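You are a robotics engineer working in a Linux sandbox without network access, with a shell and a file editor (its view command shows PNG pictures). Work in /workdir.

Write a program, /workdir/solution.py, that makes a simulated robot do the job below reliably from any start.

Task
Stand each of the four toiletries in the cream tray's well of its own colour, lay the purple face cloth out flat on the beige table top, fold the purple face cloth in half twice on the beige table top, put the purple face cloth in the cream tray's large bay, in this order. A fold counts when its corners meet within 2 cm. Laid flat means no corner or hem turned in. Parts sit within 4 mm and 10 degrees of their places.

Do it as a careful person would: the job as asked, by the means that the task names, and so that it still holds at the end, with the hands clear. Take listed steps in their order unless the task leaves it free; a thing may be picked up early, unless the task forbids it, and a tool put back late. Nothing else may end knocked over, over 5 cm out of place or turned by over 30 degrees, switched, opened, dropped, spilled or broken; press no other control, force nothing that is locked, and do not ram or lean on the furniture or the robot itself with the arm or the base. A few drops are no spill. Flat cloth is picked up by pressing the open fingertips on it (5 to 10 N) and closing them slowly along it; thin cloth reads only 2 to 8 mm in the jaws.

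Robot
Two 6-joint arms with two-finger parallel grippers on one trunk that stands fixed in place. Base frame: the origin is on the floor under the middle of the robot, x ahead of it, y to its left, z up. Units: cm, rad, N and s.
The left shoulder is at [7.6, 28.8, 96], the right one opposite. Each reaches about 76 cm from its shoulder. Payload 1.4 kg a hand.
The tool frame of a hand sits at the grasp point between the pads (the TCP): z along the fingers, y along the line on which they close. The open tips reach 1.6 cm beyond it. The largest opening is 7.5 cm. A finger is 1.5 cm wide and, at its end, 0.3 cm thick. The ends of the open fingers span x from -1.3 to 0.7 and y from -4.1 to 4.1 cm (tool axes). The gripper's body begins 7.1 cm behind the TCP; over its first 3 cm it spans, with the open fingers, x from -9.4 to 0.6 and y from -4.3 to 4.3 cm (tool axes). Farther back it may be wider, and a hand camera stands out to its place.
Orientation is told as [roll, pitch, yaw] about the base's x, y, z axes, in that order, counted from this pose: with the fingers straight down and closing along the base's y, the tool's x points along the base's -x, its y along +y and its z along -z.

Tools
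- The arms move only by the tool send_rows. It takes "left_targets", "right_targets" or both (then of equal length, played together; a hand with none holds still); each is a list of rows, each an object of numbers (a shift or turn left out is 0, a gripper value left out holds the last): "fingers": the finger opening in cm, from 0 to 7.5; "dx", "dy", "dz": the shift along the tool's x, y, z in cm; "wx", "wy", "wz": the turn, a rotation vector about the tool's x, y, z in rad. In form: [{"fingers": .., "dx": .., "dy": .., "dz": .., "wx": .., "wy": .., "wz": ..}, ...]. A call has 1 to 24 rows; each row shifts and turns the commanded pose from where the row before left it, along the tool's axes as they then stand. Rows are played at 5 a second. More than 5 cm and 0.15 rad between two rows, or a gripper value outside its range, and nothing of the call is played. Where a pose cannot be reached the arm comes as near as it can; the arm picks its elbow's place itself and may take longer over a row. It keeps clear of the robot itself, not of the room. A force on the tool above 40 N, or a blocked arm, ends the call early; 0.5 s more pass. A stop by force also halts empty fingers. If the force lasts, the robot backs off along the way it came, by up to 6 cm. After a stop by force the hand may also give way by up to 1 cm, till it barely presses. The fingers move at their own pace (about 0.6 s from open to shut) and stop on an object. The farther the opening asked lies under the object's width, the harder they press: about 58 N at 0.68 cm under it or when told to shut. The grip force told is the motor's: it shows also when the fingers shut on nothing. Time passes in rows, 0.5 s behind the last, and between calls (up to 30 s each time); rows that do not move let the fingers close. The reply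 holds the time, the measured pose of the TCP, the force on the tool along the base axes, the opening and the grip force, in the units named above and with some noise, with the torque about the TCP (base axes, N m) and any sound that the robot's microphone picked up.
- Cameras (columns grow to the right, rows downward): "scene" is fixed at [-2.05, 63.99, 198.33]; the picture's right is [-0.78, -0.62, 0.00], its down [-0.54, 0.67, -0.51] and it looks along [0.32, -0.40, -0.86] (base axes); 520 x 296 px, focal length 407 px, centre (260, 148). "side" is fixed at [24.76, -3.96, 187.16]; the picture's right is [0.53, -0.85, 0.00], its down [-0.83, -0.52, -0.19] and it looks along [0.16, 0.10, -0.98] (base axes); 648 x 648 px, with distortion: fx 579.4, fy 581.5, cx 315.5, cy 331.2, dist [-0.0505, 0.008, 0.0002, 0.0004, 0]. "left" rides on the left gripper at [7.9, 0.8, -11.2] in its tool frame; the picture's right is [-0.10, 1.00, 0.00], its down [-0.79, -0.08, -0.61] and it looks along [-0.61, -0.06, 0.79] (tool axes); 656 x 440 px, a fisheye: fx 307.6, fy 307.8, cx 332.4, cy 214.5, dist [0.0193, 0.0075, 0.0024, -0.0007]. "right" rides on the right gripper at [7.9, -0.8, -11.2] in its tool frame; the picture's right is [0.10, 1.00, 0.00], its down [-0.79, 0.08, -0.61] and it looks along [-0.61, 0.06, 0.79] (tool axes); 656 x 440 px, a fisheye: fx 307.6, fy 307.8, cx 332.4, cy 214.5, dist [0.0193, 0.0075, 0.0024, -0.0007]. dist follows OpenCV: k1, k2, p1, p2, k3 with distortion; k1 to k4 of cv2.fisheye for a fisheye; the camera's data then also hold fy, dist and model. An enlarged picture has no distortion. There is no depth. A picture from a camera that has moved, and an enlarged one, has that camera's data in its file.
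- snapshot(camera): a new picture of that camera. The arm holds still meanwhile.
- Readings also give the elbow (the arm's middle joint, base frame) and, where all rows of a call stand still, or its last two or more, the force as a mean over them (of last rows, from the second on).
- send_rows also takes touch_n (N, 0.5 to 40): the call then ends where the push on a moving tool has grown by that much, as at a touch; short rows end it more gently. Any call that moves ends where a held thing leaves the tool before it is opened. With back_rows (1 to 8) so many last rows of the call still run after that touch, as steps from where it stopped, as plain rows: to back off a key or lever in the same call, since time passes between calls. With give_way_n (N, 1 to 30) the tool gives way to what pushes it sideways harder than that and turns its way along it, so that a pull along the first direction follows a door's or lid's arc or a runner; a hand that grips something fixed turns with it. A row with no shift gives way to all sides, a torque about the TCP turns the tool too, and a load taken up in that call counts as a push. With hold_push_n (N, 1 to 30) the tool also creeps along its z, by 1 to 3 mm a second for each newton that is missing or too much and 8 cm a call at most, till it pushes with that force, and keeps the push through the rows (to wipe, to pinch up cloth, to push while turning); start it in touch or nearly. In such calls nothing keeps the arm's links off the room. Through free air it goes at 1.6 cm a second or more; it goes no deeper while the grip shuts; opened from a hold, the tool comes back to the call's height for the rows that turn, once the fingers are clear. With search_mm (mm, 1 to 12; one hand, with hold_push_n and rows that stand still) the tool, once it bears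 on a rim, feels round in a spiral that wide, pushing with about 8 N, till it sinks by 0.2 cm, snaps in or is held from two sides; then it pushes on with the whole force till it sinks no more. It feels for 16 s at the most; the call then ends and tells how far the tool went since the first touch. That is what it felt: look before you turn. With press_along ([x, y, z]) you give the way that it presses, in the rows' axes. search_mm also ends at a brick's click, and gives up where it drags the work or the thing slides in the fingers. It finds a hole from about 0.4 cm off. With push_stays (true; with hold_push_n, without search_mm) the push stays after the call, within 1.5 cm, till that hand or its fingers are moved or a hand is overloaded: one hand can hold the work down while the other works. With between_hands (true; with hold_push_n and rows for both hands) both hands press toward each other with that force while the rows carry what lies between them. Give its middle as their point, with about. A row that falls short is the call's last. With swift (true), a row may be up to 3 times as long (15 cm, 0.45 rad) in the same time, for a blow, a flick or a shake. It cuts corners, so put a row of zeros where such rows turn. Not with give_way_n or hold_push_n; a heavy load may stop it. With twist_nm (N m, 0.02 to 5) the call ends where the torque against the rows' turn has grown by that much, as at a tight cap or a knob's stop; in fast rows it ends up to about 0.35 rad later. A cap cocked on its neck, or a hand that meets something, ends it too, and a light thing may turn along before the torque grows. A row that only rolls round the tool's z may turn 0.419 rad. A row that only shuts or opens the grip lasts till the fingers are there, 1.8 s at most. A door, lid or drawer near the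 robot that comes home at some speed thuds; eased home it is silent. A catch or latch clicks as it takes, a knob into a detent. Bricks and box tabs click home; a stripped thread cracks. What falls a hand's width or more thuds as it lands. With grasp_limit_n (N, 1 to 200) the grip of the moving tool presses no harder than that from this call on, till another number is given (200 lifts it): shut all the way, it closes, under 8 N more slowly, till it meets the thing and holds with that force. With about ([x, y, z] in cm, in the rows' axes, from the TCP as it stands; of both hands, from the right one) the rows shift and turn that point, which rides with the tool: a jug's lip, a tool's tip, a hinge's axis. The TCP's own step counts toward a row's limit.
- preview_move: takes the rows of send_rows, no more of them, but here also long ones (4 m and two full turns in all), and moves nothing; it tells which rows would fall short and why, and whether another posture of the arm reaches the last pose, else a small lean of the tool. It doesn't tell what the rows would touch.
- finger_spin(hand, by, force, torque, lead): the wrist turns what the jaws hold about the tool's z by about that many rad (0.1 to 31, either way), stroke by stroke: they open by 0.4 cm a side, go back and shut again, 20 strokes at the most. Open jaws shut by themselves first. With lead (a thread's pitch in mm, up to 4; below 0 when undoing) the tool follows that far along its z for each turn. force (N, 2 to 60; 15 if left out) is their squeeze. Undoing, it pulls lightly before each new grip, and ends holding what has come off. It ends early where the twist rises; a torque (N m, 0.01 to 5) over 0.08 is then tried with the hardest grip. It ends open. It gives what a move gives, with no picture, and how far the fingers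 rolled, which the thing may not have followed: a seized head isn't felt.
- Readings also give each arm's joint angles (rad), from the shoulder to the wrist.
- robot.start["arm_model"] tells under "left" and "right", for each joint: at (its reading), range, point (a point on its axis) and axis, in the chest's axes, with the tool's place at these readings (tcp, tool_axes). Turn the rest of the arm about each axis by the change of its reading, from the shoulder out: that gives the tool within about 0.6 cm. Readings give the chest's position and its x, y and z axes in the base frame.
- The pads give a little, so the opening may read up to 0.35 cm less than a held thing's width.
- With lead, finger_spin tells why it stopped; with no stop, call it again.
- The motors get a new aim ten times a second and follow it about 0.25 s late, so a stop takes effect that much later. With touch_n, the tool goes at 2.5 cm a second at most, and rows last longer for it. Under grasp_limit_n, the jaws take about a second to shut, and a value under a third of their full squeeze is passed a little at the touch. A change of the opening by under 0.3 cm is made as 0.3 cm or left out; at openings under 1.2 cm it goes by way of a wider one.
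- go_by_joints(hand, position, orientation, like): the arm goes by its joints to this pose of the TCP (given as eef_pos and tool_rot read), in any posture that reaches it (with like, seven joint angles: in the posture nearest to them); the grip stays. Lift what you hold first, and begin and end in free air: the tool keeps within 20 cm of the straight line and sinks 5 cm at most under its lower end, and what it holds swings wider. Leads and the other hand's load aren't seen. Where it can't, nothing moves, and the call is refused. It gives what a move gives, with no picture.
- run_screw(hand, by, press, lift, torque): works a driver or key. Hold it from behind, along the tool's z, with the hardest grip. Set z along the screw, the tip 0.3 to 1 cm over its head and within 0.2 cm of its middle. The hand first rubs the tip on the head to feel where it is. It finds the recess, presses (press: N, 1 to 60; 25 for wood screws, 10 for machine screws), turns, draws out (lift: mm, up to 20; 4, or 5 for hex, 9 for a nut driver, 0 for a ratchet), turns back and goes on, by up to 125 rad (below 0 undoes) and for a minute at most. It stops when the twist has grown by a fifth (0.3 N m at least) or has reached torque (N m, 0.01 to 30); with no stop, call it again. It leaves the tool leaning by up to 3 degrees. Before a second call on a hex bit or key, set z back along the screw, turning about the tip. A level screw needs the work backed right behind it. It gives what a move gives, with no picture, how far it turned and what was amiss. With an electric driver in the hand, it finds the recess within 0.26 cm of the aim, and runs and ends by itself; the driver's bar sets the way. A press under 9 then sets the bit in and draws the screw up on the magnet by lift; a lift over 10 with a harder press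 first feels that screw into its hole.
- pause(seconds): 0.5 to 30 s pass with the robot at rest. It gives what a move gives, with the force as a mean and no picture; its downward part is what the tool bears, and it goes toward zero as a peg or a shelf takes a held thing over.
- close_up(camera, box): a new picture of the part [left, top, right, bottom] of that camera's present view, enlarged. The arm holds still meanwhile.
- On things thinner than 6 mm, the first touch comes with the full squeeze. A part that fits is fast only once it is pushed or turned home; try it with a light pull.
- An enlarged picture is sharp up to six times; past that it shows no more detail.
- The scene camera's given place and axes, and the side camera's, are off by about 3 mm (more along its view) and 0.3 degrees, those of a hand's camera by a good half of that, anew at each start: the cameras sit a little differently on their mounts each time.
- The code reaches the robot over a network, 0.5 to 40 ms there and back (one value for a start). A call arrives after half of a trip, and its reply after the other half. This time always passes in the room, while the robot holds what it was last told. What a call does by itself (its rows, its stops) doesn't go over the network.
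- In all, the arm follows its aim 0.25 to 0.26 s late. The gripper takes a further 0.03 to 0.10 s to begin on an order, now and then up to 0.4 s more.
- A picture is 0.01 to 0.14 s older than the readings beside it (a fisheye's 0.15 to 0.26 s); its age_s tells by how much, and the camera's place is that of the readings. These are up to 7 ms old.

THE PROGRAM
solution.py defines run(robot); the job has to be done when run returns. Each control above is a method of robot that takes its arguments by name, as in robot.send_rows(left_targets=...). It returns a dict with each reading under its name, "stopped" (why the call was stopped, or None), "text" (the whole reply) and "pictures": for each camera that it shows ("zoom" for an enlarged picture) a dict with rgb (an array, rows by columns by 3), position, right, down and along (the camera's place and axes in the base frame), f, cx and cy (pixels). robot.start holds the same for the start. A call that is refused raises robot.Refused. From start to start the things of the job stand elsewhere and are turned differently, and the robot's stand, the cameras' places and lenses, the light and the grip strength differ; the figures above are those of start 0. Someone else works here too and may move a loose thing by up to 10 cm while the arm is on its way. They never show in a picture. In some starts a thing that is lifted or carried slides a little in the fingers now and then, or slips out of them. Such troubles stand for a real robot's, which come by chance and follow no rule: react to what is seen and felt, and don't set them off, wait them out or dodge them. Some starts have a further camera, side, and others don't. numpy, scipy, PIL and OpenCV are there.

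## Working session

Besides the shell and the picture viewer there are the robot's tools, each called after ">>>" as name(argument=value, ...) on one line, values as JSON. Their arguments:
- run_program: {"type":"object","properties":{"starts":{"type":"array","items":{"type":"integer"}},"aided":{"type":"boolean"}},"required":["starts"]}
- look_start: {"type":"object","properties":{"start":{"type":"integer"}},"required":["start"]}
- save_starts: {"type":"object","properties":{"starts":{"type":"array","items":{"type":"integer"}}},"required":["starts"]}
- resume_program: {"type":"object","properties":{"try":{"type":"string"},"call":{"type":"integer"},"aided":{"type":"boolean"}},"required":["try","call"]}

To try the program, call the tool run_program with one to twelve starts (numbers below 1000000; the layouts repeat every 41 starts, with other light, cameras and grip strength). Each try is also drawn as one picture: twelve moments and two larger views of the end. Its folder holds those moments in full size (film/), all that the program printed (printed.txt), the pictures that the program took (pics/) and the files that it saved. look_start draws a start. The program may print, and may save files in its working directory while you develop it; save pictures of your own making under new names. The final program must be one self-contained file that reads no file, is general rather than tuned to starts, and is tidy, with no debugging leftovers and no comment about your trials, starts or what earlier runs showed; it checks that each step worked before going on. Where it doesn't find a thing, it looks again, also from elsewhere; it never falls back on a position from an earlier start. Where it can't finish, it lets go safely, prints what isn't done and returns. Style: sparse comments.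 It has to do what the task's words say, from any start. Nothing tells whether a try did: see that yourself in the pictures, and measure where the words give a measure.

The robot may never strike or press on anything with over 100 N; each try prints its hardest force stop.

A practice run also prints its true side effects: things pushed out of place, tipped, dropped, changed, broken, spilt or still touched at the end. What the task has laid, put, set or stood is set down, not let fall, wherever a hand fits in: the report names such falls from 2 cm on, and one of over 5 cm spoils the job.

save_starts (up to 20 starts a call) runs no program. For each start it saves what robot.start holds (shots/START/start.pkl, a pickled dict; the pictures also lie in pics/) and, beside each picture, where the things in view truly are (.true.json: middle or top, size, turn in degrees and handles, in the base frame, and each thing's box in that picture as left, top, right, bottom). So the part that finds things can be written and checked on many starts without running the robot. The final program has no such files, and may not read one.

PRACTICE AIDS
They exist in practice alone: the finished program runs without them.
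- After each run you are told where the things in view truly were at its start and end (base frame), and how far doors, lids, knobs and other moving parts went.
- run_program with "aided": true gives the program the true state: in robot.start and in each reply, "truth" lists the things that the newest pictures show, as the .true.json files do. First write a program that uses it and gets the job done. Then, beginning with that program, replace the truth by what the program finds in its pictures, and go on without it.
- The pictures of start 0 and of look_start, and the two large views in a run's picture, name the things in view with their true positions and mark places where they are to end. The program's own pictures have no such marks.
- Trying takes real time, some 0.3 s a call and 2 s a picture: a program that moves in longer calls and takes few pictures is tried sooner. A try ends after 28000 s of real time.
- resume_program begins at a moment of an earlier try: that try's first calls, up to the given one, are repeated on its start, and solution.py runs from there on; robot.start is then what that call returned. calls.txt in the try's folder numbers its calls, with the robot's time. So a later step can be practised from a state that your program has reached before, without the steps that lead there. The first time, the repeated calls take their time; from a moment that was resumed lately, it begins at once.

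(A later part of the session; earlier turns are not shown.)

```bash
cd /workdir; cat src/a_geo.py src/b_view.py
```

```text
"""Packs the shower kit: four toiletries into their wells, then the face cloth flat, folded twice and into the bay."""
import itertools
import math

import cv2
import numpy as np
from scipy import ndimage
from scipy.spatial.transform import Rotation

TABLE_Z = 74.0
TABLE_SIZE = np.array([80.0, 122.0])
FLOOR_Z = 74.4
RIM_Z = 77.4
RING_Z = 76.15
KIT_HALF = np.array([14.5, 16.0])
BAY_X = -4.3
WELL_X = 10.0
RED_HALF = 8.0
LEAFLET_HALF = np.array([9.7, 21.0])
CLOTH_SIDE = 29.5
PLATE = (17.0, 47.0, 85.0)  # the robot's stand reaches this far ahead, aside and up

# colour: radius, height, place of its well across the cream tray
TOILETRIES = {'pink': (2.5, 5.0, -3.85), 'green': (1.4, 7.4, -11.55),
              'orange': (1.75, 9.9, 3.85), 'blue': (2.1, 10.9, 11.55)}

DOWN = np.diag([-1.0, 1.0, -1.0])
UP = np.array([0.0, 0.0, 1.0])
TIP = np.array([-0.3, 0.0, 1.6])
CAMERA = np.array([7.9, 0.0, -11.2])
rad = np.radians


def norm(v):
    return np.linalg.norm(v, axis=-1)


def unit(v):
    v = np.asarray(v, float)
    return v / (norm(v)[..., None] + 1e-12)


def wrap(angle, period=2 * np.pi):
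    return (angle + period / 2) % period - period / 2


def bearing(v):
    return np.arctan2(v[..., 1], v[..., 0])


def toward(angle):
    return np.stack([np.cos(angle), np.sin(angle)], -1)


def left_of(v):
    return np.stack([-v[..., 1], v[..., 0]], -1)


def lifted(xy, z):
    xy = np.asarray(xy, float)[..., :2]
    return np.concatenate([xy, np.broadcast_to(z, xy.shape[:-1])[..., None]], -1)


def placed(pose, xy):
    """Points of a frame (x, y, yaw) in the base frame."""
    xy, u = np.asarray(xy, float), toward(pose[2])
    return pose[:2] + xy[..., :1] * u + xy[..., 1:2] * left_of(u)


def within(pose, xy):
    d, u = np.asarray(xy, float)[..., :2] - pose[:2], toward(pose[2])
    return np.stack([d @ u, d @ left_of(u)], -1)


def box_distance(xy, half):
    d = np.abs(xy) - half
    return norm(np.maximum(d, 0)) + np.minimum(d.max(-1), 0)


def turn(vec):
    vec = np.asarray(vec, float)
    return Rotation.from_rotvec(vec.reshape(-1, 3)).as_matrix().reshape(vec.shape + (3,))


def rotvec(R):
    return Rotation.from_matrix(R.reshape(-1, 3, 3)).as_rotvec().reshape(R.shape[:-1])


def flipped(R):
    return np.swapaxes(R, -1, -2)


def apply(R, v):
    return (R @ np.asarray(v, float)[..., None])[..., 0]


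def tool(yaw, lean=0.0, roll=0.0):
    """Fingers down, leaning by `lean` toward the heading `yaw` and by `roll` to its left."""
    yaw, lean, roll = (np.asarray(a, float)[..., None] for a in (yaw, lean, roll))
    return turn(yaw * UP) @ turn(lean * [0, -1, 0]) @ turn(roll * [1, 0, 0]) @ DOWN


def facing(R):
    return bearing(R[..., 1]) - np.pi / 2


def by_tip(tip, R):
    return np.asarray(tip, float) - apply(R, TIP), R


def blend(a, b, t):
    t = np.asarray(t, float)[..., None]
    return a[0] + (b[0] - a[0]) * t, a[1] @ turn(rotvec(a[1].T @ b[1]) * t)


class Kinematics:
    JOINTS = [0, 1, 3, 4, 5, 6]

    def __init__(self, model, chest):
        j = self.JOINTS
        self.at, self.range = np.array(model['at'])[j], np.array(model['range'])[j]
        self.point = np.array(model['point'])[j] + chest
        self.axis = unit(np.array(model['axis'])[j])
        self.tcp = np.array(model['tcp']) + chest
        self.axes = Rotation.from_matrix(np.array(model['tool_axes']).T).as_matrix()
        self.base = self.point[0][:2]

    def forward(self, q):
        """Tool place and axes, and a point on each joint with its axis."""
        steps = turn((q - self.at)[..., None] * self.axis)
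        R, t = np.broadcast_to(np.eye(3), q.shape[:-1] + (3, 3)), np.zeros(q.shape[:-1] + (3,))
        points, axes = [], []
        for j, (p, a) in enumerate(zip(self.point, self.axis)):
            points.append(R @ p + t)
            axes.append(R @ a)
            R = R @ steps[..., j, :, :]
            t = points[-1] - R @ p
        return R @ self.tcp + t, R @ self.axes, np.stack(points, -2), np.stack(axes, -2)

    def inverse(self, p, R):
        """Joint angles, and their least distance to a limit (negative where the pose is out of reach)."""
        p, R = np.broadcast_arrays(np.asarray(p, float)[..., None], R)
        p = p[..., 0]
        heading = bearing(p[..., :2] - 4 * R[..., :2, 0] - 14 * R[..., :2, 2] - self.base)
        q = np.tile(self.at, heading.shape + (1,))
        q[..., 0] = heading * self.axis[0, 2]
        q[..., 1:4] = 0.7, 1.5, 0.7
        q[..., 5] = wrap(bearing(R[..., 1]) - np.pi / 2 - heading) * self.axis[5, 2]
        for _ in range(16):
            pp, RR, points, axes = self.forward(q)
            e = np.concatenate([p - pp, 20 * rotvec(R @ flipped(RR))], -1)
            if np.abs(e).max() < 0.02:
                break
            Jt = np.concatenate([np.cross(axes, pp[..., None, :] - points), 20 * axes], -1)
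            dq = np.linalg.solve(Jt @ flipped(Jt) + 0.3 * np.eye(6), Jt @ e[..., None])[..., 0]
            q = q + dq * np.minimum(1, 0.5 / (np.abs(dq).max(-1, keepdims=True) + 1e-9))
        margin = np.minimum(q - self.range[:, 0], self.range[:, 1] - q).min(-1)
        return q, np.where(np.abs(e).max(-1) < 0.05, margin, -1.0)


def blur(image, sigma):
    return cv2.GaussianBlur(image.astype(np.float32), (0, 0), sigma)


def sample(image, uv):
    """Values at pixel places; NaN outside the picture."""
    uv = np.asarray(uv)
    flat = (np.atleast_2d(uv.reshape(-1, 2) if uv.ndim < 3 else uv.reshape(-1, uv.shape[-2], 2)) - 0.5).astype(np.float32)
    flat = flat if flat.ndim == 3 else flat[None]
    values = cv2.remap(image.astype(np.float32, copy=False), flat[..., 0], flat[..., 1], cv2.INTER_LINEAR,
                       borderMode=cv2.BORDER_CONSTANT, borderValue=[float('nan')] * 4)
    return values.reshape(uv.shape[:-1] + image.shape[2:])


def grown(mask, pixels):
    disc = cv2.getStructuringElement(cv2.MORPH_ELLIPSE, (2 * abs(pixels) + 1,) * 2)
    return (cv2.dilate if pixels > 0 else cv2.erode)(mask.astype(np.uint8), disc) > 0


def blobs(mask, least):
    labels, count = ndimage.label(mask)
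    sizes = np.bincount(labels.ravel(), minlength=count + 1)
    return [labels == k for k in np.argsort(-sizes) if k and sizes[k] >= least]


class View:
    """A picture of a hand's fisheye, with its colours balanced on the table top."""
    HUES = {'red': (345, 12, 0.42), 'orange': (12, 42, 0.42), 'green': (115, 175, 0.3), 'blue': (205, 236, 0.48),
            'purple': (243, 285, 0.25), 'pink': (300, 345, 0.22)}

    def __init__(self, picture, tint=None):
        self.raw = picture['rgb']
        self.focal = np.array([picture['f'], picture['fy']])
        self.centre = np.array([picture['cx'], picture['cy']])
        self.dist = picture['dist']
        self.origin = self.read_origin = np.array(picture['position'], float)
        self.axes = self.read_axes = np.array([picture[k] for k in ('right', 'down', 'along')], float).T
        self.balance(tint)
        outline = np.array([[90, 440], [100, 290], [235, 135], [430, 135], [565, 290], [575, 440]], np.int32)
        self.by_fingers = cv2.fillPoly(np.zeros(self.grey.shape, np.uint8), [outline], 1) > 0
        self.gripper = grown(self.by_fingers & (self.value < 85) & (self.saturation < 0.45), 3)
        self.hidden = self.gripper.copy()

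    def balance(self, tint):
        smooth = blur(self.raw, 0.7)
        grid = np.stack(np.meshgrid(np.arange(27.0, 60), np.arange(-15.0, 70)), -1)
        v = sample(smooth, self.project(lifted(grid, TABLE_Z))).reshape(-1, 3)
        v = v[v[:, 1] > 80]
        v = v[(v[:, 1] > 1.04 * v[:, 2]) & (v[:, 1] > 0.75 * v[:, 0]) & (v[:, 1] < 1.1 * v[:, 0])]
        level = np.median(v[:, 1]) if len(v) > 50 else 180.0
        if tint is None:
            v = v[v.max(1) < 235]
            tint = np.median(v / v[:, 1:2], 0)
        self.tint = tint
        self.rgb = (smooth * (160 / (level * tint))).astype(np.float32)
        self.grey = self.rgb.mean(2)
        soft = blur(self.rgb, 0.9)
        self.hue, self.saturation, self.value = cv2.split(cv2.cvtColor(soft, cv2.COLOR_RGB2HSV))
        self.burnt = smooth.max(2) > 228
        self.coolness = (soft[..., 2] - soft[..., :2].mean(2)) / (self.value + 1)
        self.plain = (self.saturation < 0.25) & (self.value > 75)
        self.table = self.plain & (self.coolness > -0.16) & (self.coolness < np.where(self.burnt, 0.12, 0.055))
        self.paper = self.plain & (self.value > 110) & np.where(self.burnt, smooth.min(2) > 0.93 * smooth.max(2), self.coolness > 0.06)

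    def covered(self, points):
        hull = cv2.convexHull(self.project(points).astype(np.int32))
        return cv2.fillConvexPoly(np.zeros(self.grey.shape, np.uint8), hull, 1) > 0

    def behind(self, centres, radii):
        """The pixels that these balls cover."""
        mask, offset = np.zeros(self.grey.shape, np.uint8), centres - self.origin
        for uv, size, facing in zip(self.project(centres), radii / norm(offset), unit(offset) @ self.axes[:, 2]):
            if facing > 0.2:
                cv2.circle(mask, tuple(uv.astype(int).tolist()), int(1.15 * size * self.focal[0]) + 4, 1, -1)
        return mask > 0

    def colour(self, name):
        low, high, least = self.HUES[name]
        return ((self.hue - low) % 360 < (high - low) % 360) & (self.saturation > least) & (self.value > 35)

    def project(self, points):
        d = (np.asarray(points, float) - self.origin) @ self.axes
        r = norm(d[..., :2]) + 1e-9
        t = np.arctan2(r, d[..., 2])
        return self.centre + self.focal * d[..., :2] * (t * self.bend(np.minimum(t, 1.5)) / r)[..., None]

    def bend(self, t):
        return 1 + t * t * np.polyval(self.dist[::-1], t * t)

    def local_rays(self, uv):
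        a = (np.asarray(uv, float) - self.centre) / self.focal
        r = norm(a) + 1e-9
        t = r
        for _ in range(6):
            t = r / self.bend(t)
        return np.concatenate([a * (np.sin(t) / r)[..., None], np.cos(t)[..., None]], -1)

    def rays(self, uv):
        return self.local_rays(uv) @ self.axes.T

    def on_plane(self, uv, z):
        d = self.rays(uv)
        return self.origin[:2] + d[..., :2] * ((z - self.origin[2]) / np.minimum(d[..., 2], -0.02))[..., None]

    def at(self, image, points):
        return sample(image, self.project(points))

    def edges(self, image, points, outward, reach, least, ridge=0.0):
        """Looks within `reach` pixels of each point, along `outward`, for the steepest fall of the image,
        or for a bright line `ridge` cm wide. Gives the pixels and which of them were found."""
        uv = self.project(points)
        along = (self.project(points + 0.01 * outward) - uv) / 0.01
        steps = np.arange(-reach - 9, reach + 9.1, 0.5)
        profile = sample(image, uv[:, None] + unit(along)[:, None] * steps[:, None])
        seen = np.isfinite(profile).all(1)
        profile = np.nan_to_num(profile)
        if ridge:
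            index = np.arange(len(steps))
            side = np.clip(np.round(2 * ridge * norm(along)), 4, 16).astype(int)[:, None]
            a, b = (profile - np.take_along_axis(profile, np.clip(index + s * side, 0, index[-1]), 1) for s in (1, -1))
            response = ndimage.gaussian_filter1d(np.minimum(a, b) / 2 + (a + b) / 4, 1.5, axis=1)
        else:
            response = -ndimage.gaussian_filter1d(profile, 1.5, axis=1, order=1) * 2
        best = np.where(np.abs(steps) <= reach, response, -1e9).argmax(1)
        a, b, c = (response[np.arange(len(best)), best + k] for k in (-1, 0, 1))
        shift = steps[best] + 0.25 * np.clip((a - c) / np.minimum(a - 2 * b + c, -1e-9), -1, 1)
        return uv + unit(along) * shift[:, None], seen & (b > least) & (b >= np.maximum(a, c))
```

```bash
cd /workdir; cat src/c_world.py src/d_find.py
```

```text
def sides(half, count, inset):
    """Points along the four sides of a rectangle, with their outward directions."""
    points, outward = [], []
    for axis, sign in itertools.product((0, 1), (-1, 1)):
        side = np.zeros((count, 2))
        side[:, axis] = sign * half[axis]
        side[:, 1 - axis] = np.linspace(-1, 1, count) * (half[1 - axis] - inset)
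        points.append(side)
        outward.append(np.tile(np.eye(2)[axis] * sign, (count, 1)))
    return np.concatenate(points), np.concatenate(outward)


def circle(count):
    return toward(np.linspace(0, 2 * np.pi, count, endpoint=False))


def kit_rim(count):
    points, outward = sides(KIT_HALF - 0.12, count, 1.5)
    return np.r_[points, points[:count] * [0, 1] + [5.75, 0]], np.r_[outward, outward[:count]]


def well(colour):
    return np.array([WELL_X, TOILETRIES[colour][2]])


def across(axis):
    u = unit(np.cross(axis, [1.0, 0, 0] if abs(axis[0]) < 0.7 else [0, 1.0, 0]))
    return np.array([u, np.cross(axis, u)])


def cylinder(colour, foot, axis, margin):
    r, h, _ = TOILETRIES[colour]
    ring = foot + circle(12) @ across(axis) * (r + margin)
    return np.concatenate([ring + axis * s for s in (-margin, h / 2, h + margin)])


def strength(view, colour):
    weights = {'green': (-0.7, 1, -0.3), 'pink': (0.3, -1, 0.7), 'orange': (0, 1, -1), 'blue': (-1, 0, 1),
               'red': (1, -1, 0), 'purple': (0, -1, 1)}
    return view.rgb @ np.array(weights[colour], np.float32)


def best_pose(layers, corner, yaws):
    """Where a flat pattern scores highest. Layers: (map at 1 cm a cell from `corner`, points in the thing's frame)."""
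    best, pad = (-1e9, None), 26
    layers = [(np.pad(m, pad), points) for m, points in layers]
    rows, cols = np.array(layers[0][0].shape) - 2 * pad
    for yaw in yaws:
        total = np.zeros((rows, cols), np.float32)
        for m, points in layers:
            for i, j in np.round(placed(np.array([pad, pad, yaw]), points)).astype(int):
                total += m[i:i + rows, j:j + cols] / len(points)
        i, j = np.unravel_index(total.argmax(), total.shape)
        if total[i, j] > best[0]:
            best = total[i, j], np.array([corner[0] + i, corner[1] + j, yaw])
    return best


class World:
    """A Kalman estimate of each arm's joint offsets and camera mount, and of the places of table and trays."""
    SLOT = {'left': 0, 'right': 12, 'table': 24, 'kit': 27, 'red': 30}
    SIZE = 33
    SLACK = np.array([0.006, 0.004, 0.004, 0.004, 0.006, 0.005])

    def __init__(self):
        arm = [0.008, 0.008, 0.008, 0.04, 0.035, 0.05] + [0.003] * 3 + [0.18] * 3
        self.cov = np.diag(np.square(arm + arm + [12, 25, 0.002] + [1.0] * 6))
        self.x = np.zeros(self.SIZE)
        self.x[24:26] = 60, 25
        self.known, self.filled = set(), set()
        self.standing = {}
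        self.cells = np.stack(np.mgrid[20:100, -60:110], -1) + 0.5
        self.free, self.taken = np.zeros((2,) + self.cells.shape[:2])
        self.leaflet = None

    def pose(self, name, x=None):
        return (self.x if x is None else x)[self.SLOT[name]:][:3].copy()

    def doubt(self, name):
        return np.sqrt(np.diag(self.cov)[self.SLOT[name]:][:3])

    def offsets(self, name):
        return self.x[self.SLOT[name]:][:6]

    def put(self, name, pose, doubt=(1.0, 1.0, 0.05)):
        k = slice(self.SLOT[name], self.SLOT[name] + 3)
        self.x[k], self.cov[k], self.cov[:, k] = pose, 0, 0
        self.cov[k, k] = np.diag(np.square(doubt))
        self.known.add(name)

    def on_table(self, xy):
        return -box_distance(within(self.pose('table'), xy), TABLE_SIZE / 2)

    def ground(self, xy):
        trays = [(self.pose(n), half) for n, half in (('kit', KIT_HALF), ('red', RED_HALF)) if n in self.known]
        return FLOOR_Z if any(box_distance(within(pose, xy), half) < 0 for pose, half in trays) else TABLE_Z

    def digest(self, arm, view):
        """Corrects the view's place from the edges that it shows, and learns from them."""
        fit = Fit(self, arm, view)
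        upright = [(colour, foot, UP) for colour, foot in self.standing.items()]
        for colour, foot, axis in upright + ([arm.load()] if arm.held else []):
            view.hidden |= view.covered(cylinder(colour, foot, axis, 0.3))
        fit.find_table()
        for name in ('kit', 'red'):
            if name not in self.known or fit.misses(name):
                pose = self.search(view, name)
                if pose is not None:
                    self.put(name, pose)
                    fit = Fit(self, arm, view)
                    fit.find_table()
        for reach in (12, 6, 3):
            fit.solve(fit.lines + fit.tray_edges('kit', reach) + fit.tray_edges('red', reach), reach / 4)
        n = self.SIZE
        self.x, self.cov, arm.slack = fit.x[:n], fit.cov[:n, :n], fit.x[n:]
        view.fit = fit
        view.confirms = {name for name in self.known if fit.agreement(name) > 0.5}
        self.map(view)
        return view

    def map(self, view):
        """Gathers where the table top is bare and where white paper stands on it, to place the leaflet."""
        at = lifted(self.cells, TABLE_Z)
        sharp = (norm(self.cells - view.origin[:2]) < 2.2 * (view.origin[2] - TABLE_Z)) & (self.on_table(self.cells) > 2)
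        self.free += sharp & (view.at(view.table & ~view.paper, at) > 0.9)
        if 'kit' in self.known:
            for z in (TABLE_Z, RIM_Z + 0.5):
                through = view.origin[:2] + (self.cells - view.origin[:2]) * (view.origin[2] - z) / (view.origin[2] - TABLE_Z)
                sharp &= box_distance(within(self.pose('kit'), through), KIT_HALF) > 1
            self.taken += sharp & (view.at(view.paper & ~view.hidden, at) > 0.9)
        votes = (self.taken - self.free) / (self.taken + self.free + 0.3)
        foot = np.stack([np.zeros(21), np.linspace(-1, 1, 21) * (LEAFLET_HALF[1] - 1)], -1)
        ends = np.array([[2, 1], [2, -1]]) * [1, LEAFLET_HALF[1] + 2]
        score, pose = best_pose([(votes, np.r_[foot + [1, 0], foot + [2, 0]]), (-votes, foot - [1, 0]), (-0.1 * votes, ends)],
                                self.cells[0, 0], rad(np.arange(-45, 46, 3)))
        self.score2 = score
        if score > 0.7:
            self.leaflet = np.r_[placed(pose, [LEAFLET_HALF[0] - 0.8, 0]), pose[2]]

    def from_leaflet(self, xy, z=TABLE_Z):
        """Distance to the leaflet, which leans back from its foot."""
        if self.leaflet is None:
            return np.full(np.shape(xy)[:-1], 99.0)
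        local = within(self.leaflet, xy)
        ahead = 0.9 * (0.48 * (z - TABLE_Z) - LEAFLET_HALF[0] - local[..., 0])
        return np.maximum(np.maximum(ahead, z - TABLE_Z - 27), np.abs(local[..., 1]) - LEAFLET_HALF[1] - 1)

    def clearance(self, points, ignore=()):
        """Distance from each point to the nearest thing above the table top."""
        xy, z = points[..., :2], points[..., 2]

        def prism(aside, top):
            return norm(np.maximum(np.stack([aside, z - top], -1), 0)) + np.minimum(np.maximum(aside, z - top), 0)

        gaps = [prism(xy[..., 0] - PLATE[0], PLATE[2]), self.from_leaflet(xy, z)]
        beside = within(self.pose('table'), xy) + TABLE_SIZE / 2
        gaps += [prism(np.maximum(beside[..., 1] + 5, 8 - beside[..., 0]), 88), prism(np.maximum(beside[..., 1] + 11, 17.5 - beside[..., 0]), 114)]
        if 'kit' in self.known:
            local = within(self.pose('kit'), xy)
            walls = np.minimum(np.abs(box_distance(local, KIT_HALF - 0.15)), box_distance(local - [5.75, 0], [0, KIT_HALF[1]]))
            gaps.append(prism(walls - 0.15, RIM_Z))
        if 'red' in self.known and 'red' not in ignore:
            gaps.append(prism(box_distance(within(self.pose('red'), xy), RED_HALF), 75.2))
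        for colour, foot in self.standing.items():
            if colour not in ignore:
                gaps.append(prism(norm(xy - foot[:2]) - TOILETRIES[colour][0], foot[2] + TOILETRIES[colour][1]))
        return np.min(gaps, 0)

    def search(self, view, name):
        corner = self.pose('table')[:2] - TABLE_SIZE / 2
        grid = corner + np.stack(np.mgrid[0:66:0.25, 0:121:0.25], -1)
        near = (norm(grid - view.origin[:2]) < 42)

        def flat(image, z):
            return np.nan_to_num(view.at(image, lifted(grid, z))) * near

        def coarse(m, sigma=2.0):
            return blur(m, sigma)[::4, ::4]

        if name == 'red':
            red, table = (coarse(flat(m, 75.0)) for m in (view.colour('red'), view.table))
            score, pose = best_pose([(red - table, sides([7.0, 7.0], 12, 0)[0]), (table - 2 * red, sides([9.2, 9.2], 12, 0)[0])],
                                    corner, rad(np.arange(-45, 45, 3)))
            return pose if score > 0.95 else None
        light = flat(np.log(view.grey + 5), RIM_Z)
        ridge = np.clip((light - cv2.morphologyEx(light, cv2.MORPH_OPEN, np.ones((5, 5)))) / 0.12, 0, 1)
        ridge = coarse(ridge * grown(flat(view.plain, RIM_Z) > 0.9, -1))
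        layers = [(6 * np.minimum(ridge - blur(ridge, 2.0), 0.2), kit_rim(20)[0])]
        for colour in sorted(set(TOILETRIES) - self.filled):
            layers.append((coarse(flat(view.colour(colour), 75.7)), well(colour) + circle(12) * (TOILETRIES[colour][0] + 0.3)))
        score, pose = best_pose(layers, corner, rad(np.arange(0, 360, 3)))
        self.score = score
        return pose if score > 0.4 + 0.2 * (len(layers) - 1) else None


class Fit:
    """One view's part in the estimate: the state of the world with this view's joint slack appended."""

    def __init__(self, world, arm, view):
        self.world, self.arm, self.view = world, arm, view
        n = world.SIZE
        self.prior = np.r_[world.x, np.zeros(6)]
        self.cov = np.diag(np.r_[np.zeros(n), world.SLACK ** 2])
        self.cov[:n, :n] = world.cov
        for name in ('kit', 'red'):
            k = world.SLOT[name] + np.arange(3)
            self.cov[k, k] += np.square([0.05, 0.05, 0.002])
        self.information = np.linalg.inv(self.cov)
        self.lines = []
        self.set(self.prior)

    def set(self, x):
        arm, view, k = self.arm, self.view, self.world.SLOT[self.arm.name]
        self.x = x
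        p, R = arm.corrected(x[k:k + 6], x[-6:])
        view.origin = p + R @ (arm.read_R.T @ (view.read_origin - arm.read_p) + x[k + 9:k + 12])
        view.axes = R @ turn(x[k + 6:k + 9]) @ arm.read_R.T @ view.read_axes
        _, _, points, axes = arm.kin.forward(arm.read_q + x[k:k + 6] + x[-6:])
        self.motion = np.zeros((6, len(x)))
        self.motion[:, k:k + 6] = self.motion[:, -6:] = np.c_[axes, np.cross(axes, view.origin - points)].T
        self.motion[3:, k:k + 6] -= arm.zeroing
        self.motion[:3, k + 6:k + 9] = self.motion[3:, k + 9:k + 12] = R

    def misfit(self, name, points, outward, rays):
        """Angles between rays and the edges they should lie on, and their change with the state."""
        pose, view = self.world.pose(name, self.x), self.view
        at = lifted(placed(pose, points), points[:, 2])
        along = lifted(left_of(placed(pose, outward) - pose[:2]), 0)
        d = rays @ view.axes.T
        normal = unit(np.cross(at - view.origin, along))
        if name == 'table':
            at = view.origin + d * ((TABLE_Z - view.origin[2]) / np.minimum(d[:, 2], -0.1))[:, None]
        push = normal / norm(at - view.origin)[:, None]
        J = np.c_[np.cross(d, normal), push] @ self.motion
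        J[:, self.world.SLOT[name]:][:, :3] = -np.c_[push[:, :2], (push[:, :2] * left_of(at[:, :2] - pose[:2])).sum(1)]
        return (normal * d).sum(1) * view.focal[0], J * view.focal[0]

    def solve(self, groups, scale):
        groups = [g for g in groups if len(g[1])]
        for _ in range(5 if groups else 0):
            H, g = self.information.copy(), self.information @ (self.prior - self.x)
            for group in groups:
                r, J = self.misfit(*group)
                weight = 1 / (1 + (r / scale) ** 2) / 1.3 ** 2
                H += J.T @ (J * weight[:, None])
                g -= J.T @ (r * weight)
            self.cov = np.linalg.inv(H)
            self.set(self.x + self.cov @ g)

    def find_table(self):
        """Takes for each side of the table the best straight run of edge with no table top beyond it."""
        view = self.view
        grey = np.clip(view.grey, 0, 255).astype(np.uint8)
        v, u = np.nonzero(cv2.Canny(grey, 30, 60, L2gradient=True))
        fall = -unit(np.stack([cv2.Sobel(blur(view.grey, 1), cv2.CV_32F, *d)[v, u] for d in ((1, 0), (0, 1))], -1))
        uv = np.c_[u, v] + 0.5
        top = blobs(grown(view.table, -2) & (view.value > 100), 400)
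        top = grown(sum(top[:3], np.zeros(grey.shape)) > 0, 2)
        dimmed = sample(view.grey, uv + 4 * fall) / sample(view.grey, uv - 4 * fall)
        keep = (sample(top, uv - 4 * fall) > 0.9) & (dimmed < np.where(sample(view.coolness, uv + 4 * fall) > 0.02, 0.85, 0.35))
        keep &= (view.rays(uv)[:, 2] < -0.33) & (sample(view.hidden, uv + 3 * fall) < 0.1)
        uv, fall = uv[keep], fall[keep]
        if len(uv) < 30:
            return
        xy = view.on_plane(uv, TABLE_Z)
        tangent = unit(view.on_plane(uv + left_of(fall), TABLE_Z) - xy)
        facing = left_of(tangent) * np.sign(((view.on_plane(uv + fall, TABLE_Z) - xy) * left_of(tangent)).sum(1))[:, None]
        rays, rng = view.local_rays(uv), np.random.default_rng(0)
        found = []
        for outward in np.r_[np.eye(2), -np.eye(2)]:
            point = outward * TABLE_SIZE / 2
            points, outwards = np.tile([*point, TABLE_Z], (len(uv), 1)), np.tile(outward, (len(uv), 1))
            r, J = self.misfit('table', points, outwards, rays)
            spread = np.sqrt(((J @ self.cov) * J).sum(1))
            by_stand = (outward[0] < 0) & ((view.origin[0] < PLATE[0] + 6) | (xy[:, 0] < PLATE[0] + 1.5))
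            k = np.nonzero((facing @ outward > 0.9) & (np.abs(r) < 3 * spread + 2) & ~by_stand)[0]
            if len(k) < 40:
                continue
            normals = unit(np.cross(*rays[rng.choice(k, (2, 200))]))
            support = np.abs(normals @ rays[k].T) * view.focal[0] < 1.0
            along = np.abs(unit(np.cross(normals @ view.axes.T, UP))[:, :2] @ outward) < 0.2
            k = k[support[(support.sum(1) * along).argmax()]]
            if len(k) < 40 or not along.any():
                continue
            centre = xy[k].mean(0)
            across = np.linalg.svd(xy[k] - centre)[2][1]
            beyond = xy[k] + 5 * across * np.sign(across @ outward)
            behind = np.nan_to_num(view.at(top, lifted(beyond, TABLE_Z))).mean()
            coloured = np.nan_to_num(sample(view.colour('red') | view.colour('purple'), uv[k] + 4 * fall[k])).mean()
            if behind < 0.3 and coloured < 0.3:
                k = k[np.argsort(xy[k] @ left_of(outward))][::max(3, len(k) // 40)]
                at = lifted(xy[k], TABLE_Z)
                exact, ok = view.edges(view.grey, at, lifted(np.tile(outward, (len(k), 1)), 0), 2, 3)
                found.append(('table', points[k][ok], outwards[k][ok], view.local_rays(exact[ok])))
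        for line in sorted(found, key=lambda g: -len(g[1])):
            r, J = self.misfit(*line)
            if len(r) >= 10 and r @ np.linalg.solve(J @ self.cov @ J.T + np.eye(len(r)), r) < len(r) + 25:
                self.lines.append(line)
                self.solve(self.lines, 100.0)

    def tray_model(self, name):
        """Edges to look for: (image, points, outward, least response, width if it is a line)."""
        view = self.view
        eye = within(self.world.pose(name, self.x), view.origin)
        if name == 'red':
            points, outward = sides([RED_HALF, RED_HALF], 14, 1.5)
            z = np.where(((eye - points) * outward).sum(1) > 0, TABLE_Z, 75.2)
            return [(strength(view, 'red'), lifted(points, z), outward, 12, 0)]
        points, outward = kit_rim(20)
        model = [(np.log(view.grey + 5), lifted(points, RIM_Z), outward, 0.03, 0.32)]
        for colour in sorted(set(TOILETRIES) - self.world.filled):
            r, out = TOILETRIES[colour][0], circle(24)
            far = (((well(colour) + out * r - eye) * out).sum(1) > 0)[:, None]
            points = well(colour) + out * (r + np.where(far, 0.52, 0.14))
            image = view.rgb @ np.array([1, 0, -1], np.float32) if colour == 'orange' else strength(view, colour)
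            model.append((image, lifted(points, RING_Z), np.where(far, out, -out), 6, 0))
        return model

    def tray_edges(self, name, reach):
        view, pose, groups = self.view, self.world.pose(name, self.x), []
        self.expected = 0
        for image, points, outward, least, ridge in self.tray_model(name) if name in self.world.known else []:
            at = lifted(placed(pose, points), points[:, 2])
            direction = lifted(placed(pose, outward) - pose[:2], 0)
            uv, ok = view.edges(image, at, direction, reach, least, ridge)
            clear = (norm(at - view.origin) < 55) & (view.at(view.hidden, at) < 0.1)
            if ridge:
                clear &= view.at(grown(view.plain, -3), at) > 0.9
            elif name == 'red':
                clear &= view.at(view.table, at + direction) > 0.9
            ok &= clear
            self.expected += clear.sum()
            groups.append((name, points[ok], outward[ok], view.local_rays(uv[ok])))
        return groups

    def agreement(self, name):
        """The share of a tray's edges in plain view that lie where they should."""
        good = sum((np.abs(self.misfit(*g)[0]) < 1.5).sum() for g in self.tray_edges(name, 3) if len(g[1]))
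        return good / max(self.expected, 25)

    def misses(self, name):
        """Whether the tray's place is in view but the tray is not there."""
        before, cov = self.x, self.cov
        for reach in (12, 5):
            self.solve(self.lines + self.tray_edges(name, reach), reach / 4)
        missing = self.agreement(name) < 0.45 and self.expected > 25
        self.cov = cov
        self.set(before)
        return missing


CAP_SHARE = 0.85
CAP_HEIGHT = 1.4


def outline(colour, foot, axis, eye):
    """The edges of a toiletry as seen from `eye`: points, their tangents, outward directions, and which are the cap's."""
    r, h, _ = TOILETRIES[colour]
    front = eye - foot - axis * ((eye - foot) @ axis)
    graze = math.acos(min(r / norm(front), 1.0))
    front, side = unit(front), np.cross(axis, unit(front))

    def ring(angles):
        return np.cos(angles)[:, None] * front + np.sin(angles)[:, None] * side

    heights = np.linspace(0.4, h - CAP_HEIGHT - 0.4, 12)
    flanks, base = ring(np.repeat([-graze, graze], 12)), ring(np.linspace(-0.9, 0.9, 14) * graze)
    cap = ring(np.linspace(0, 2 * np.pi, 24, endpoint=False))
    points = foot + np.r_[flanks * r + np.tile(heights, 2)[:, None] * axis, base * r, cap * r * CAP_SHARE + h * axis]
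    tangents = np.r_[np.tile(axis, (24, 1)), np.cross(axis, base), np.cross(axis, cap)]
    outward = np.r_[flanks, base - axis, cap]
    return points, tangents, outward, np.arange(len(points)) >= 38


def purity(view, colour):
    return strength(view, 'purple' if colour == 'pink' else colour) * 180 / (view.value + 20)


def fit_toiletry(view, colour, foot, axis, doubt, tilt=1e-4, cap=True, reaches=(10, 5, 2.5)):
    """Refines a toiletry's foot and axis on its edges. Also gives the shares of body and cap edges that were found."""
    images = purity(view, colour), view.rgb[..., 2].copy()
    information = np.diag(1 / np.square([*doubt, tilt, tilt]))
    x, basis, start = np.zeros(5), across(axis), (foot, axis)
    for reach in reaches:
        points, _, outward, top = outline(colour, foot, axis, view.origin)
        uv, ok = np.zeros((len(points), 2)), np.zeros(len(points), bool)
        for image, part in zip(images, (~top, top)):
            uv[part], ok[part] = view.edges(image, points[part], outward[part], reach, 4)
        clear = (view.at(view.gripper, points) < 0.1) & (cap | ~top)
        ok &= clear & (sample(view.gripper, uv) < 0.1)
        d = view.rays(uv)
        for _ in range(4):
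            points, tangents, _, _ = outline(colour, foot, axis, view.origin)
            normal = unit(np.cross(points - view.origin, tangents))
            r = (normal * d).sum(1) * view.focal[0]
            push = -normal / norm(points - view.origin)[:, None] * view.focal[0]
            J = np.c_[push, (push @ basis.T) * ((points - foot) @ axis)[:, None]]
            weight = ok / (1 + (4 * r / reach) ** 2)
            x = x - np.linalg.solve(J.T @ (J * weight[:, None]) + information, J.T @ (r * weight) + information @ x)
            foot, axis = start[0] + x[:3], unit(start[1] + x[3:] @ basis)
    good = ok & (np.abs(r) < 1.3)
    view.dbg = uv, ok, r * np.sign((normal * outward).sum(1)), top
    return foot, axis, good[~top].sum() / max(clear[~top].sum(), 16), good[top].sum() / max(clear[top].sum(), 12)


def find_standing(view, colour, world, near=None, radius=45.0):
    """The foot of an upright toiletry in this view, or None."""
    r, h, _ = TOILETRIES[colour]
    centre = view.origin[:2] if near is None else near[:2]
    grid = (centre + np.stack(np.mgrid[-radius:radius:0.4, -radius:radius:0.4], -1)).reshape(-1, 2)
    grid = grid[(world.on_table(grid) > 1) & (norm(grid - view.origin[:2]) < 45)]
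    paint, white = blur(view.colour(colour), 1.0), view.plain & (view.value > 110) & (view.coolness > 0.0)
    if 'kit' in world.known and colour not in world.filled:
        ring = placed(world.pose('kit'), well(colour) + circle(12) * (r + 1.2))
        paint[view.covered(np.r_[lifted(ring, FLOOR_Z), lifted(ring, RING_Z)])] = 0
    top, facing = h - CAP_HEIGHT, grid + r * unit(view.origin[:2] - grid)
    grid = grid[np.nan_to_num(view.at(grown(paint > 0.3, 8), lifted(facing, FLOOR_Z + top - 0.5))) > 0]
    if not len(grid):
        return None
    grid = grid[:: len(grid) // 20000 + 1]
    front = unit(view.origin[:2] - grid)[:, None]

    def seen(image, ahead, aside, up):
        ahead, aside, up = (np.array(a, float)[:, None] for a in np.broadcast_arrays(ahead, aside, up))
        return np.nan_to_num(view.at(image, lifted(grid[:, None] + front * ahead + left_of(front) * aside, FLOOR_Z + up[:, 0])))

    a = np.tile([-1.0, -0.5, 0, 0.5, 1.0], 3)
    body = seen(paint, r * np.cos(a), r * np.sin(a), np.repeat([0.4, top - 1.0, top - 0.3], 5)).mean(1)
    spill = seen(paint, [0, 0, 0, 0, r + 0.7, -0.3 * r, 0], np.array([-1, 1, -1, 1, 0, 0, 0]) * (r + 0.7), [1, 1, top, top, 0, h, h]).mean(1)
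    cap = seen(white, *(circle(8) * 0.55 * r).T, h).mean(1)
    score = body + 0.5 * cap - spill
    for _ in range(3):
        k = score.argmax()
        if score[k] < 0.6 or body[k] < 0.2:
            break
        foot, axis, body_share, cap_share = fit_toiletry(view, colour, lifted(grid[k], world.ground(grid[k])), UP, (1.0, 1.0, 0.15), 0.007)
        view.dbg2 = score[k], body[k], cap[k], body_share, cap_share
        if body_share > 0.3 and body_share + cap_share > 0.9:
            return foot + (axis - UP) * (h - 3)
        score[norm(grid - grid[k]) < 3] = 0
    return None
```

```bash
cd /workdir; cat src/e_arm.py src/f_bot.py
```

```text
def hand_shape(opening):
    """Balls (x, y, z, radius) that cover the hand, in tool axes."""
    balls = [(x, side * (opening / 2 + 0.08 * back), 1.6 - back, 0.3) for back in (0.3, 1.6, 3.1, 4.6, 6.1, 7.6)
             for x in np.linspace(0.4, -0.9 - 0.5 * back, 2 + int(back / 2.5)) for side in (-1, 1)]
    balls += [(x, y, -8.1, 1.0) for x in np.linspace(-8.4, -0.4, 5) for y in np.linspace(-3.6, 3.6, 5)]
    balls += [(x, y, -11.5, 2.2) for x in (-7.4, -4.4, -1.4) for y in (-4, 0, 4)]
    return np.array(balls + [(-4.1, 0, -15, 4.5), (-4.1, 0, -21, 5), (3.5, 0, -13, 2), (7.9, 0, -11.2, 2.8)])


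class Arm:
    """One arm's readings, and where its hand truly is once the joint offsets are allowed for."""

    def __init__(self, name, start, world):
        self.name, self.world = name, world
        self.kin = Kinematics(start['arm_model'][name], np.array(start['chest position']))
        self.slack, self.tint, self.held, self.aim = np.zeros(6), None, None, None
        # The offsets tilt the hand but leave its grasp point true at a pose in the middle of the reach.
        self.middle = self.kin.inverse(lifted(self.kin.base + [33, 0], 90), DOWN)[0]
        p, _, points, axes = self.kin.forward(self.middle)
        self.zeroing = np.cross(axes, p - points).T
        self.read(start)

    def read(self, reply):
        n = self.name
        self.read_p = np.array(reply[n + '_eef_pos'], float)
        self.read_R = Rotation.from_euler('xyz', reply[n + '_tool_rot']).as_matrix() @ DOWN
        self.read_q = np.array(reply[n + '_joint angles'])[Kinematics.JOINTS]
        self.opening = reply[n + '_opening']
        self.force = np.array(reply.get(n + '_mean force', reply[n + '_contact_force']))

    def error(self, q, offsets, slack):
        """The shift and turn from the pose that is read at these joint angles to the true one."""
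        p, R, _, _ = self.kin.forward(np.array([q, q + offsets + slack, self.middle, self.middle + offsets]))
        return p[1] - p[0] - (p[3] - p[2]), R[1] @ R[0].T

    def corrected(self, offsets, slack):
        shift, rotation = self.error(self.read_q, offsets, slack)
        return self.read_p + shift, rotation @ self.read_R

    @property
    def pose(self):
        return self.corrected(self.world.offsets(self.name), self.slack)

    @property
    def tip(self):
        p, R = self.pose
        return p + R @ TIP

    def heading(self, p):
        return bearing(np.asarray(p)[..., :2] - self.kin.base)

    def as_read(self, p, R):
        """What the readings will be when the hand truly has this pose."""
        offsets = self.world.offsets(self.name)
        q, margin = self.kin.inverse(p, R)
        shift, rotation = self.error(q - offsets if margin > -0.5 else self.read_q, offsets, self.slack)
        return p - shift, rotation.T @ R

    def load(self):
        colour, foot, axis = self.held
        p, R = self.pose
        return colour, p + R @ foot, R @ axis

    def hold(self, colour, foot, axis):
        p, R = self.pose
        self.held = colour, R.T @ (foot - p), R.T @ axis

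    def balls(self, p, R, q, opening):
        shape = hand_shape(opening)
        joints = self.kin.forward(q)[2]
        forearm = joints[..., 3:4, :] + (joints[..., 2:3, :] - joints[..., 3:4, :]) * np.linspace(0, 1, 5)[:, None]
        centres = np.concatenate([p[..., None, :] + shape[:, :3] @ flipped(R), forearm], -2)
        return centres, np.r_[shape[:, 3], [4.5] * 5]

    def room(self, p, R, opening, ignore=(), elbow=0.8, loaded=False):
        """The clearance of hand and forearm at these poses; far below zero where they are out of easy reach."""
        q, margin = self.kin.inverse(p, R)
        p = np.broadcast_to(p, q.shape[:-1] + (3,))
        centres, radii = self.balls(p, R, q, opening)
        gaps = self.world.clearance(centres, ignore) - radii
        gaps = np.where(radii > 0.5, np.minimum(gaps, centres[..., 2] - radii - TABLE_Z), gaps).min(-1)
        stand = np.maximum(centres[..., 0] - PLATE[0], centres[..., 2] - PLATE[2]) - radii
        gaps = np.where(stand.min(-1) > 1.2, gaps, np.minimum(gaps, -1))
        if loaded and self.held:
            r, h, _ = TOILETRIES[self.held[0]]
            spine = self.held[1] + np.linspace(0, h, 5)[:, None] * self.held[2]
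            hull = (spine[:, None] + circle(8) @ across(self.held[2]) * r).reshape(-1, 3)
            hull = p[..., None, :] + hull @ flipped(R)
            gaps = np.minimum(gaps, np.minimum(self.world.clearance(hull, ignore), hull[..., 2] - TABLE_Z).min(-1))
        read = q - self.world.offsets(self.name)
        free = np.minimum(read - self.kin.range[:, 0], self.kin.range[:, 1] - read).min(-1)
        return np.where((np.minimum(margin, free) > 0.03) & (q[..., 2] > elbow), gaps, -99.0)

    def route(self, p, R, opening):
        """Poses that lead up, over (if need be drawn in) and down to the goal with the most room; None if all are blocked."""
        here, best = self.pose, (0.3, None)
        for drawn_in, lift in itertools.product((False, True), (0, 2, 4, 7, 10, 13, 17, 22)):
            level = min(here[0][2], p[2]) + lift
            stops = [(lifted(at, max(level, at[2])), axes) for at, axes in (here, (p, R))]
            if drawn_in:
                stops[1:1] = [(lifted(self.kin.base + 15 * toward(self.heading(at)), 99), tool(self.heading(at))) for at, _ in stops]
            q, margin = self.kin.inverse(*map(np.array, zip(*stops)))
            if margin[1:].min() < 0 or margin[0] < -0.5:
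                continue
            legs = [np.linspace(a, b, 3 + int(np.abs(b - a).max() / 0.07))[1:] for a, b in zip(q, q[1:])]
            way = self.kin.forward(np.concatenate(legs))[:2]
            gap = self.room(*way, opening, elbow=0.6, loaded=True)
            gap = np.where(way[0][:, 2] > min(at[2] for at, _ in stops) - 1.5, gap, -1)
            gap = min(gap[:-1].min(), gap[-1] + 1, 2.5) - 0.8 * drawn_in
            if gap > best[0] + 0.2:
                best = gap, stops[:1] + list(zip(*way))[len(way[0]) % 2 == 0::2] + [(p, R)]
            if best[0] >= 2.5 - 0.8 * drawn_in:
                break
        return best[1]


class Trouble(Exception):
    """A step did not work; the caller looks again and has another try."""


class Bot:
    """Moves the hands to true poses and takes corrected pictures."""

    def __init__(self, robot):
        self.robot, self.world = robot, World()
        self.left, self.right = self.arms = [Arm(n, robot.start, self.world) for n in ('left', 'right')]
        self.stopped = None

    def other(self, arm):
        return self.right if arm is self.left else self.left

    def send(self, rows, **options):
        try:
            reply = self.robot.send_rows(**{arm.name + '_targets': r for arm, r in rows.items()}, **options)
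        except self.robot.Refused as refusal:
            raise Trouble(f'refused: {refusal}')
        for arm in self.arms:
            arm.read(reply)
        self.stopped = reply['stopped'] or next((str(v) for k, v in reply.items() if 'out of reach' in k), None)
        trace('send', self, rows, reply)
        return self.stopped is None

    def play(self, paths, step=4.0, fingers=None, rest=0, press=False, **options):
        """Runs the hands together through lists of poses. With `press` the last pose lies beyond what the hand touches."""
        aims = {arm: [arm.aim or (arm.read_p, arm.read_R)] + [arm.as_read(*pose) for pose in path] for arm, path in paths.items()}
        rows = {arm: [] for arm in aims}
        for i in range(max(map(len, aims.values())) - 1):
            legs = {arm: (a[min(i, len(a) - 1)], a[min(i + 1, len(a) - 1)]) for arm, a in aims.items()}
            need = max(max(norm(b[0] - a[0]) / step, norm(rotvec(a[1].T @ b[1])) / 0.14) for a, b in legs.values())
            for arm, (a, b) in legs.items():
                p, R = blend(a, b, np.linspace(0, 1, math.ceil(need) + 1)) if need > 0.003 else ([], [])
                for k in range(len(p) - 1):
                    values = np.r_[R[k].T @ (p[k + 1] - p[k]), rotvec(R[k].T @ R[k + 1])]
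                    rows[arm].append(dict(zip(('dx', 'dy', 'dz', 'wx', 'wy', 'wz'), values.tolist())))
        for arm, r in rows.items():
            r += [{} for _ in range(max(rest, not r))]
            if fingers is not None:
                r[0]['fingers'] = float(fingers)
            arm.aim = None
        for i in range(0, len(r), 24):
            if not self.send({arm: r[i:i + 24] for arm, r in rows.items()}, **options):
                return False
        for arm in aims:
            arm.aim = aims[arm][-1] if press else None
        return True

    def move(self, arm, p, R=None, **options):
        return self.play({arm: [(np.asarray(p, float), arm.pose[1] if R is None else R)]}, **options)

    def rise(self, arms, height, **options):
        return self.play({arm: [(arm.pose[0] + height * UP, arm.pose[1])] for arm in arms}, **options)

    def grip(self, arms, opening, rest=1):
        self.send({arm: [{'fingers': float(opening)}] + [{} for _ in range(rest)] for arm in arms})

    def go(self, goals, fingers=None, rest=1):
        """Takes hands to poses in free air along planned ways."""
        paths = {}
        for arm, (p, R) in goals.items():
            arm.slack = np.zeros(6)
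            paths[arm] = arm.route(np.asarray(p, float), R, max(arm.opening, fingers or 0))
            if paths[arm] is None:
                raise Trouble(f'no free way for the {arm.name} hand')
        if not self.play(paths, fingers=fingers, rest=rest):
            raise Trouble(f'stopped on the way: {self.stopped}')

    def settle(self, arm, p, R, within=0.1):
        """Repeats a short move till the soft joints have got there."""
        for _ in range(4):
            self.move(arm, p, R, step=2.5, rest=1)
            if norm(arm.pose[0] - p) < within or self.stopped:
                break

    def park(self, *arms):
        goals = {}
        for arm in arms:
            heading = 1.0 * np.sign(arm.kin.base[1])
            p = lifted(arm.kin.base + 19 * toward(heading), 99.0)
            if norm(arm.pose[0] - p) > 3:
                goals[arm] = p, tool(heading)
        if goals:
            self.go(goals, rest=0)

    def make_way(self, arm, *places):
        other = self.other(arm)
        if any(np.sign(other.kin.base[1]) * (other.pose[0][1] - p[1]) < 32 for p in places):
            self.park(other)

    def look(self, arm):
        view = View(self.robot.snapshot(camera=arm.name)['pictures'][arm.name], arm.tint)
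        arm.tint = view.tint
        other = self.other(arm)
        view.hidden |= view.behind(*other.balls(*other.pose, other.read_q, other.opening))
        self.world.digest(arm, view)
        trace('look', self, arm, view)
        return view

    def lookout(self, arm, target, turned=0.0, ahead=14.0, height=98.0):
        """A free pose whose camera has `target` in plain view, about `ahead` cm in front of it."""
        heading = arm.heading(target)
        yaw, lean, away, z = (a.ravel() for a in np.meshgrid(heading + turned + rad([0, -20, 20, -45, 45, -70, 70]), rad([0, 15, 30]),
                                                             [ahead, ahead + 6, ahead + 13], [height, height - 4]))
        R = tool(yaw, lean)
        p = lifted(target[:2] - toward(yaw) * (away + 20 * lean)[:, None], z) - (R @ CAMERA) * [1, 1, 0]
        cost = np.abs(yaw - heading - turned) + lean + (away - ahead) / 10 + (height - z) / 10
        cost[arm.room(p, R, 7.5, loaded=True) < 2] = np.inf
        if not np.isfinite(cost.min()):
            raise Trouble(f'no place to look from for the {arm.name} hand')
        return p[cost.argmin()], R[cost.argmin()]
```

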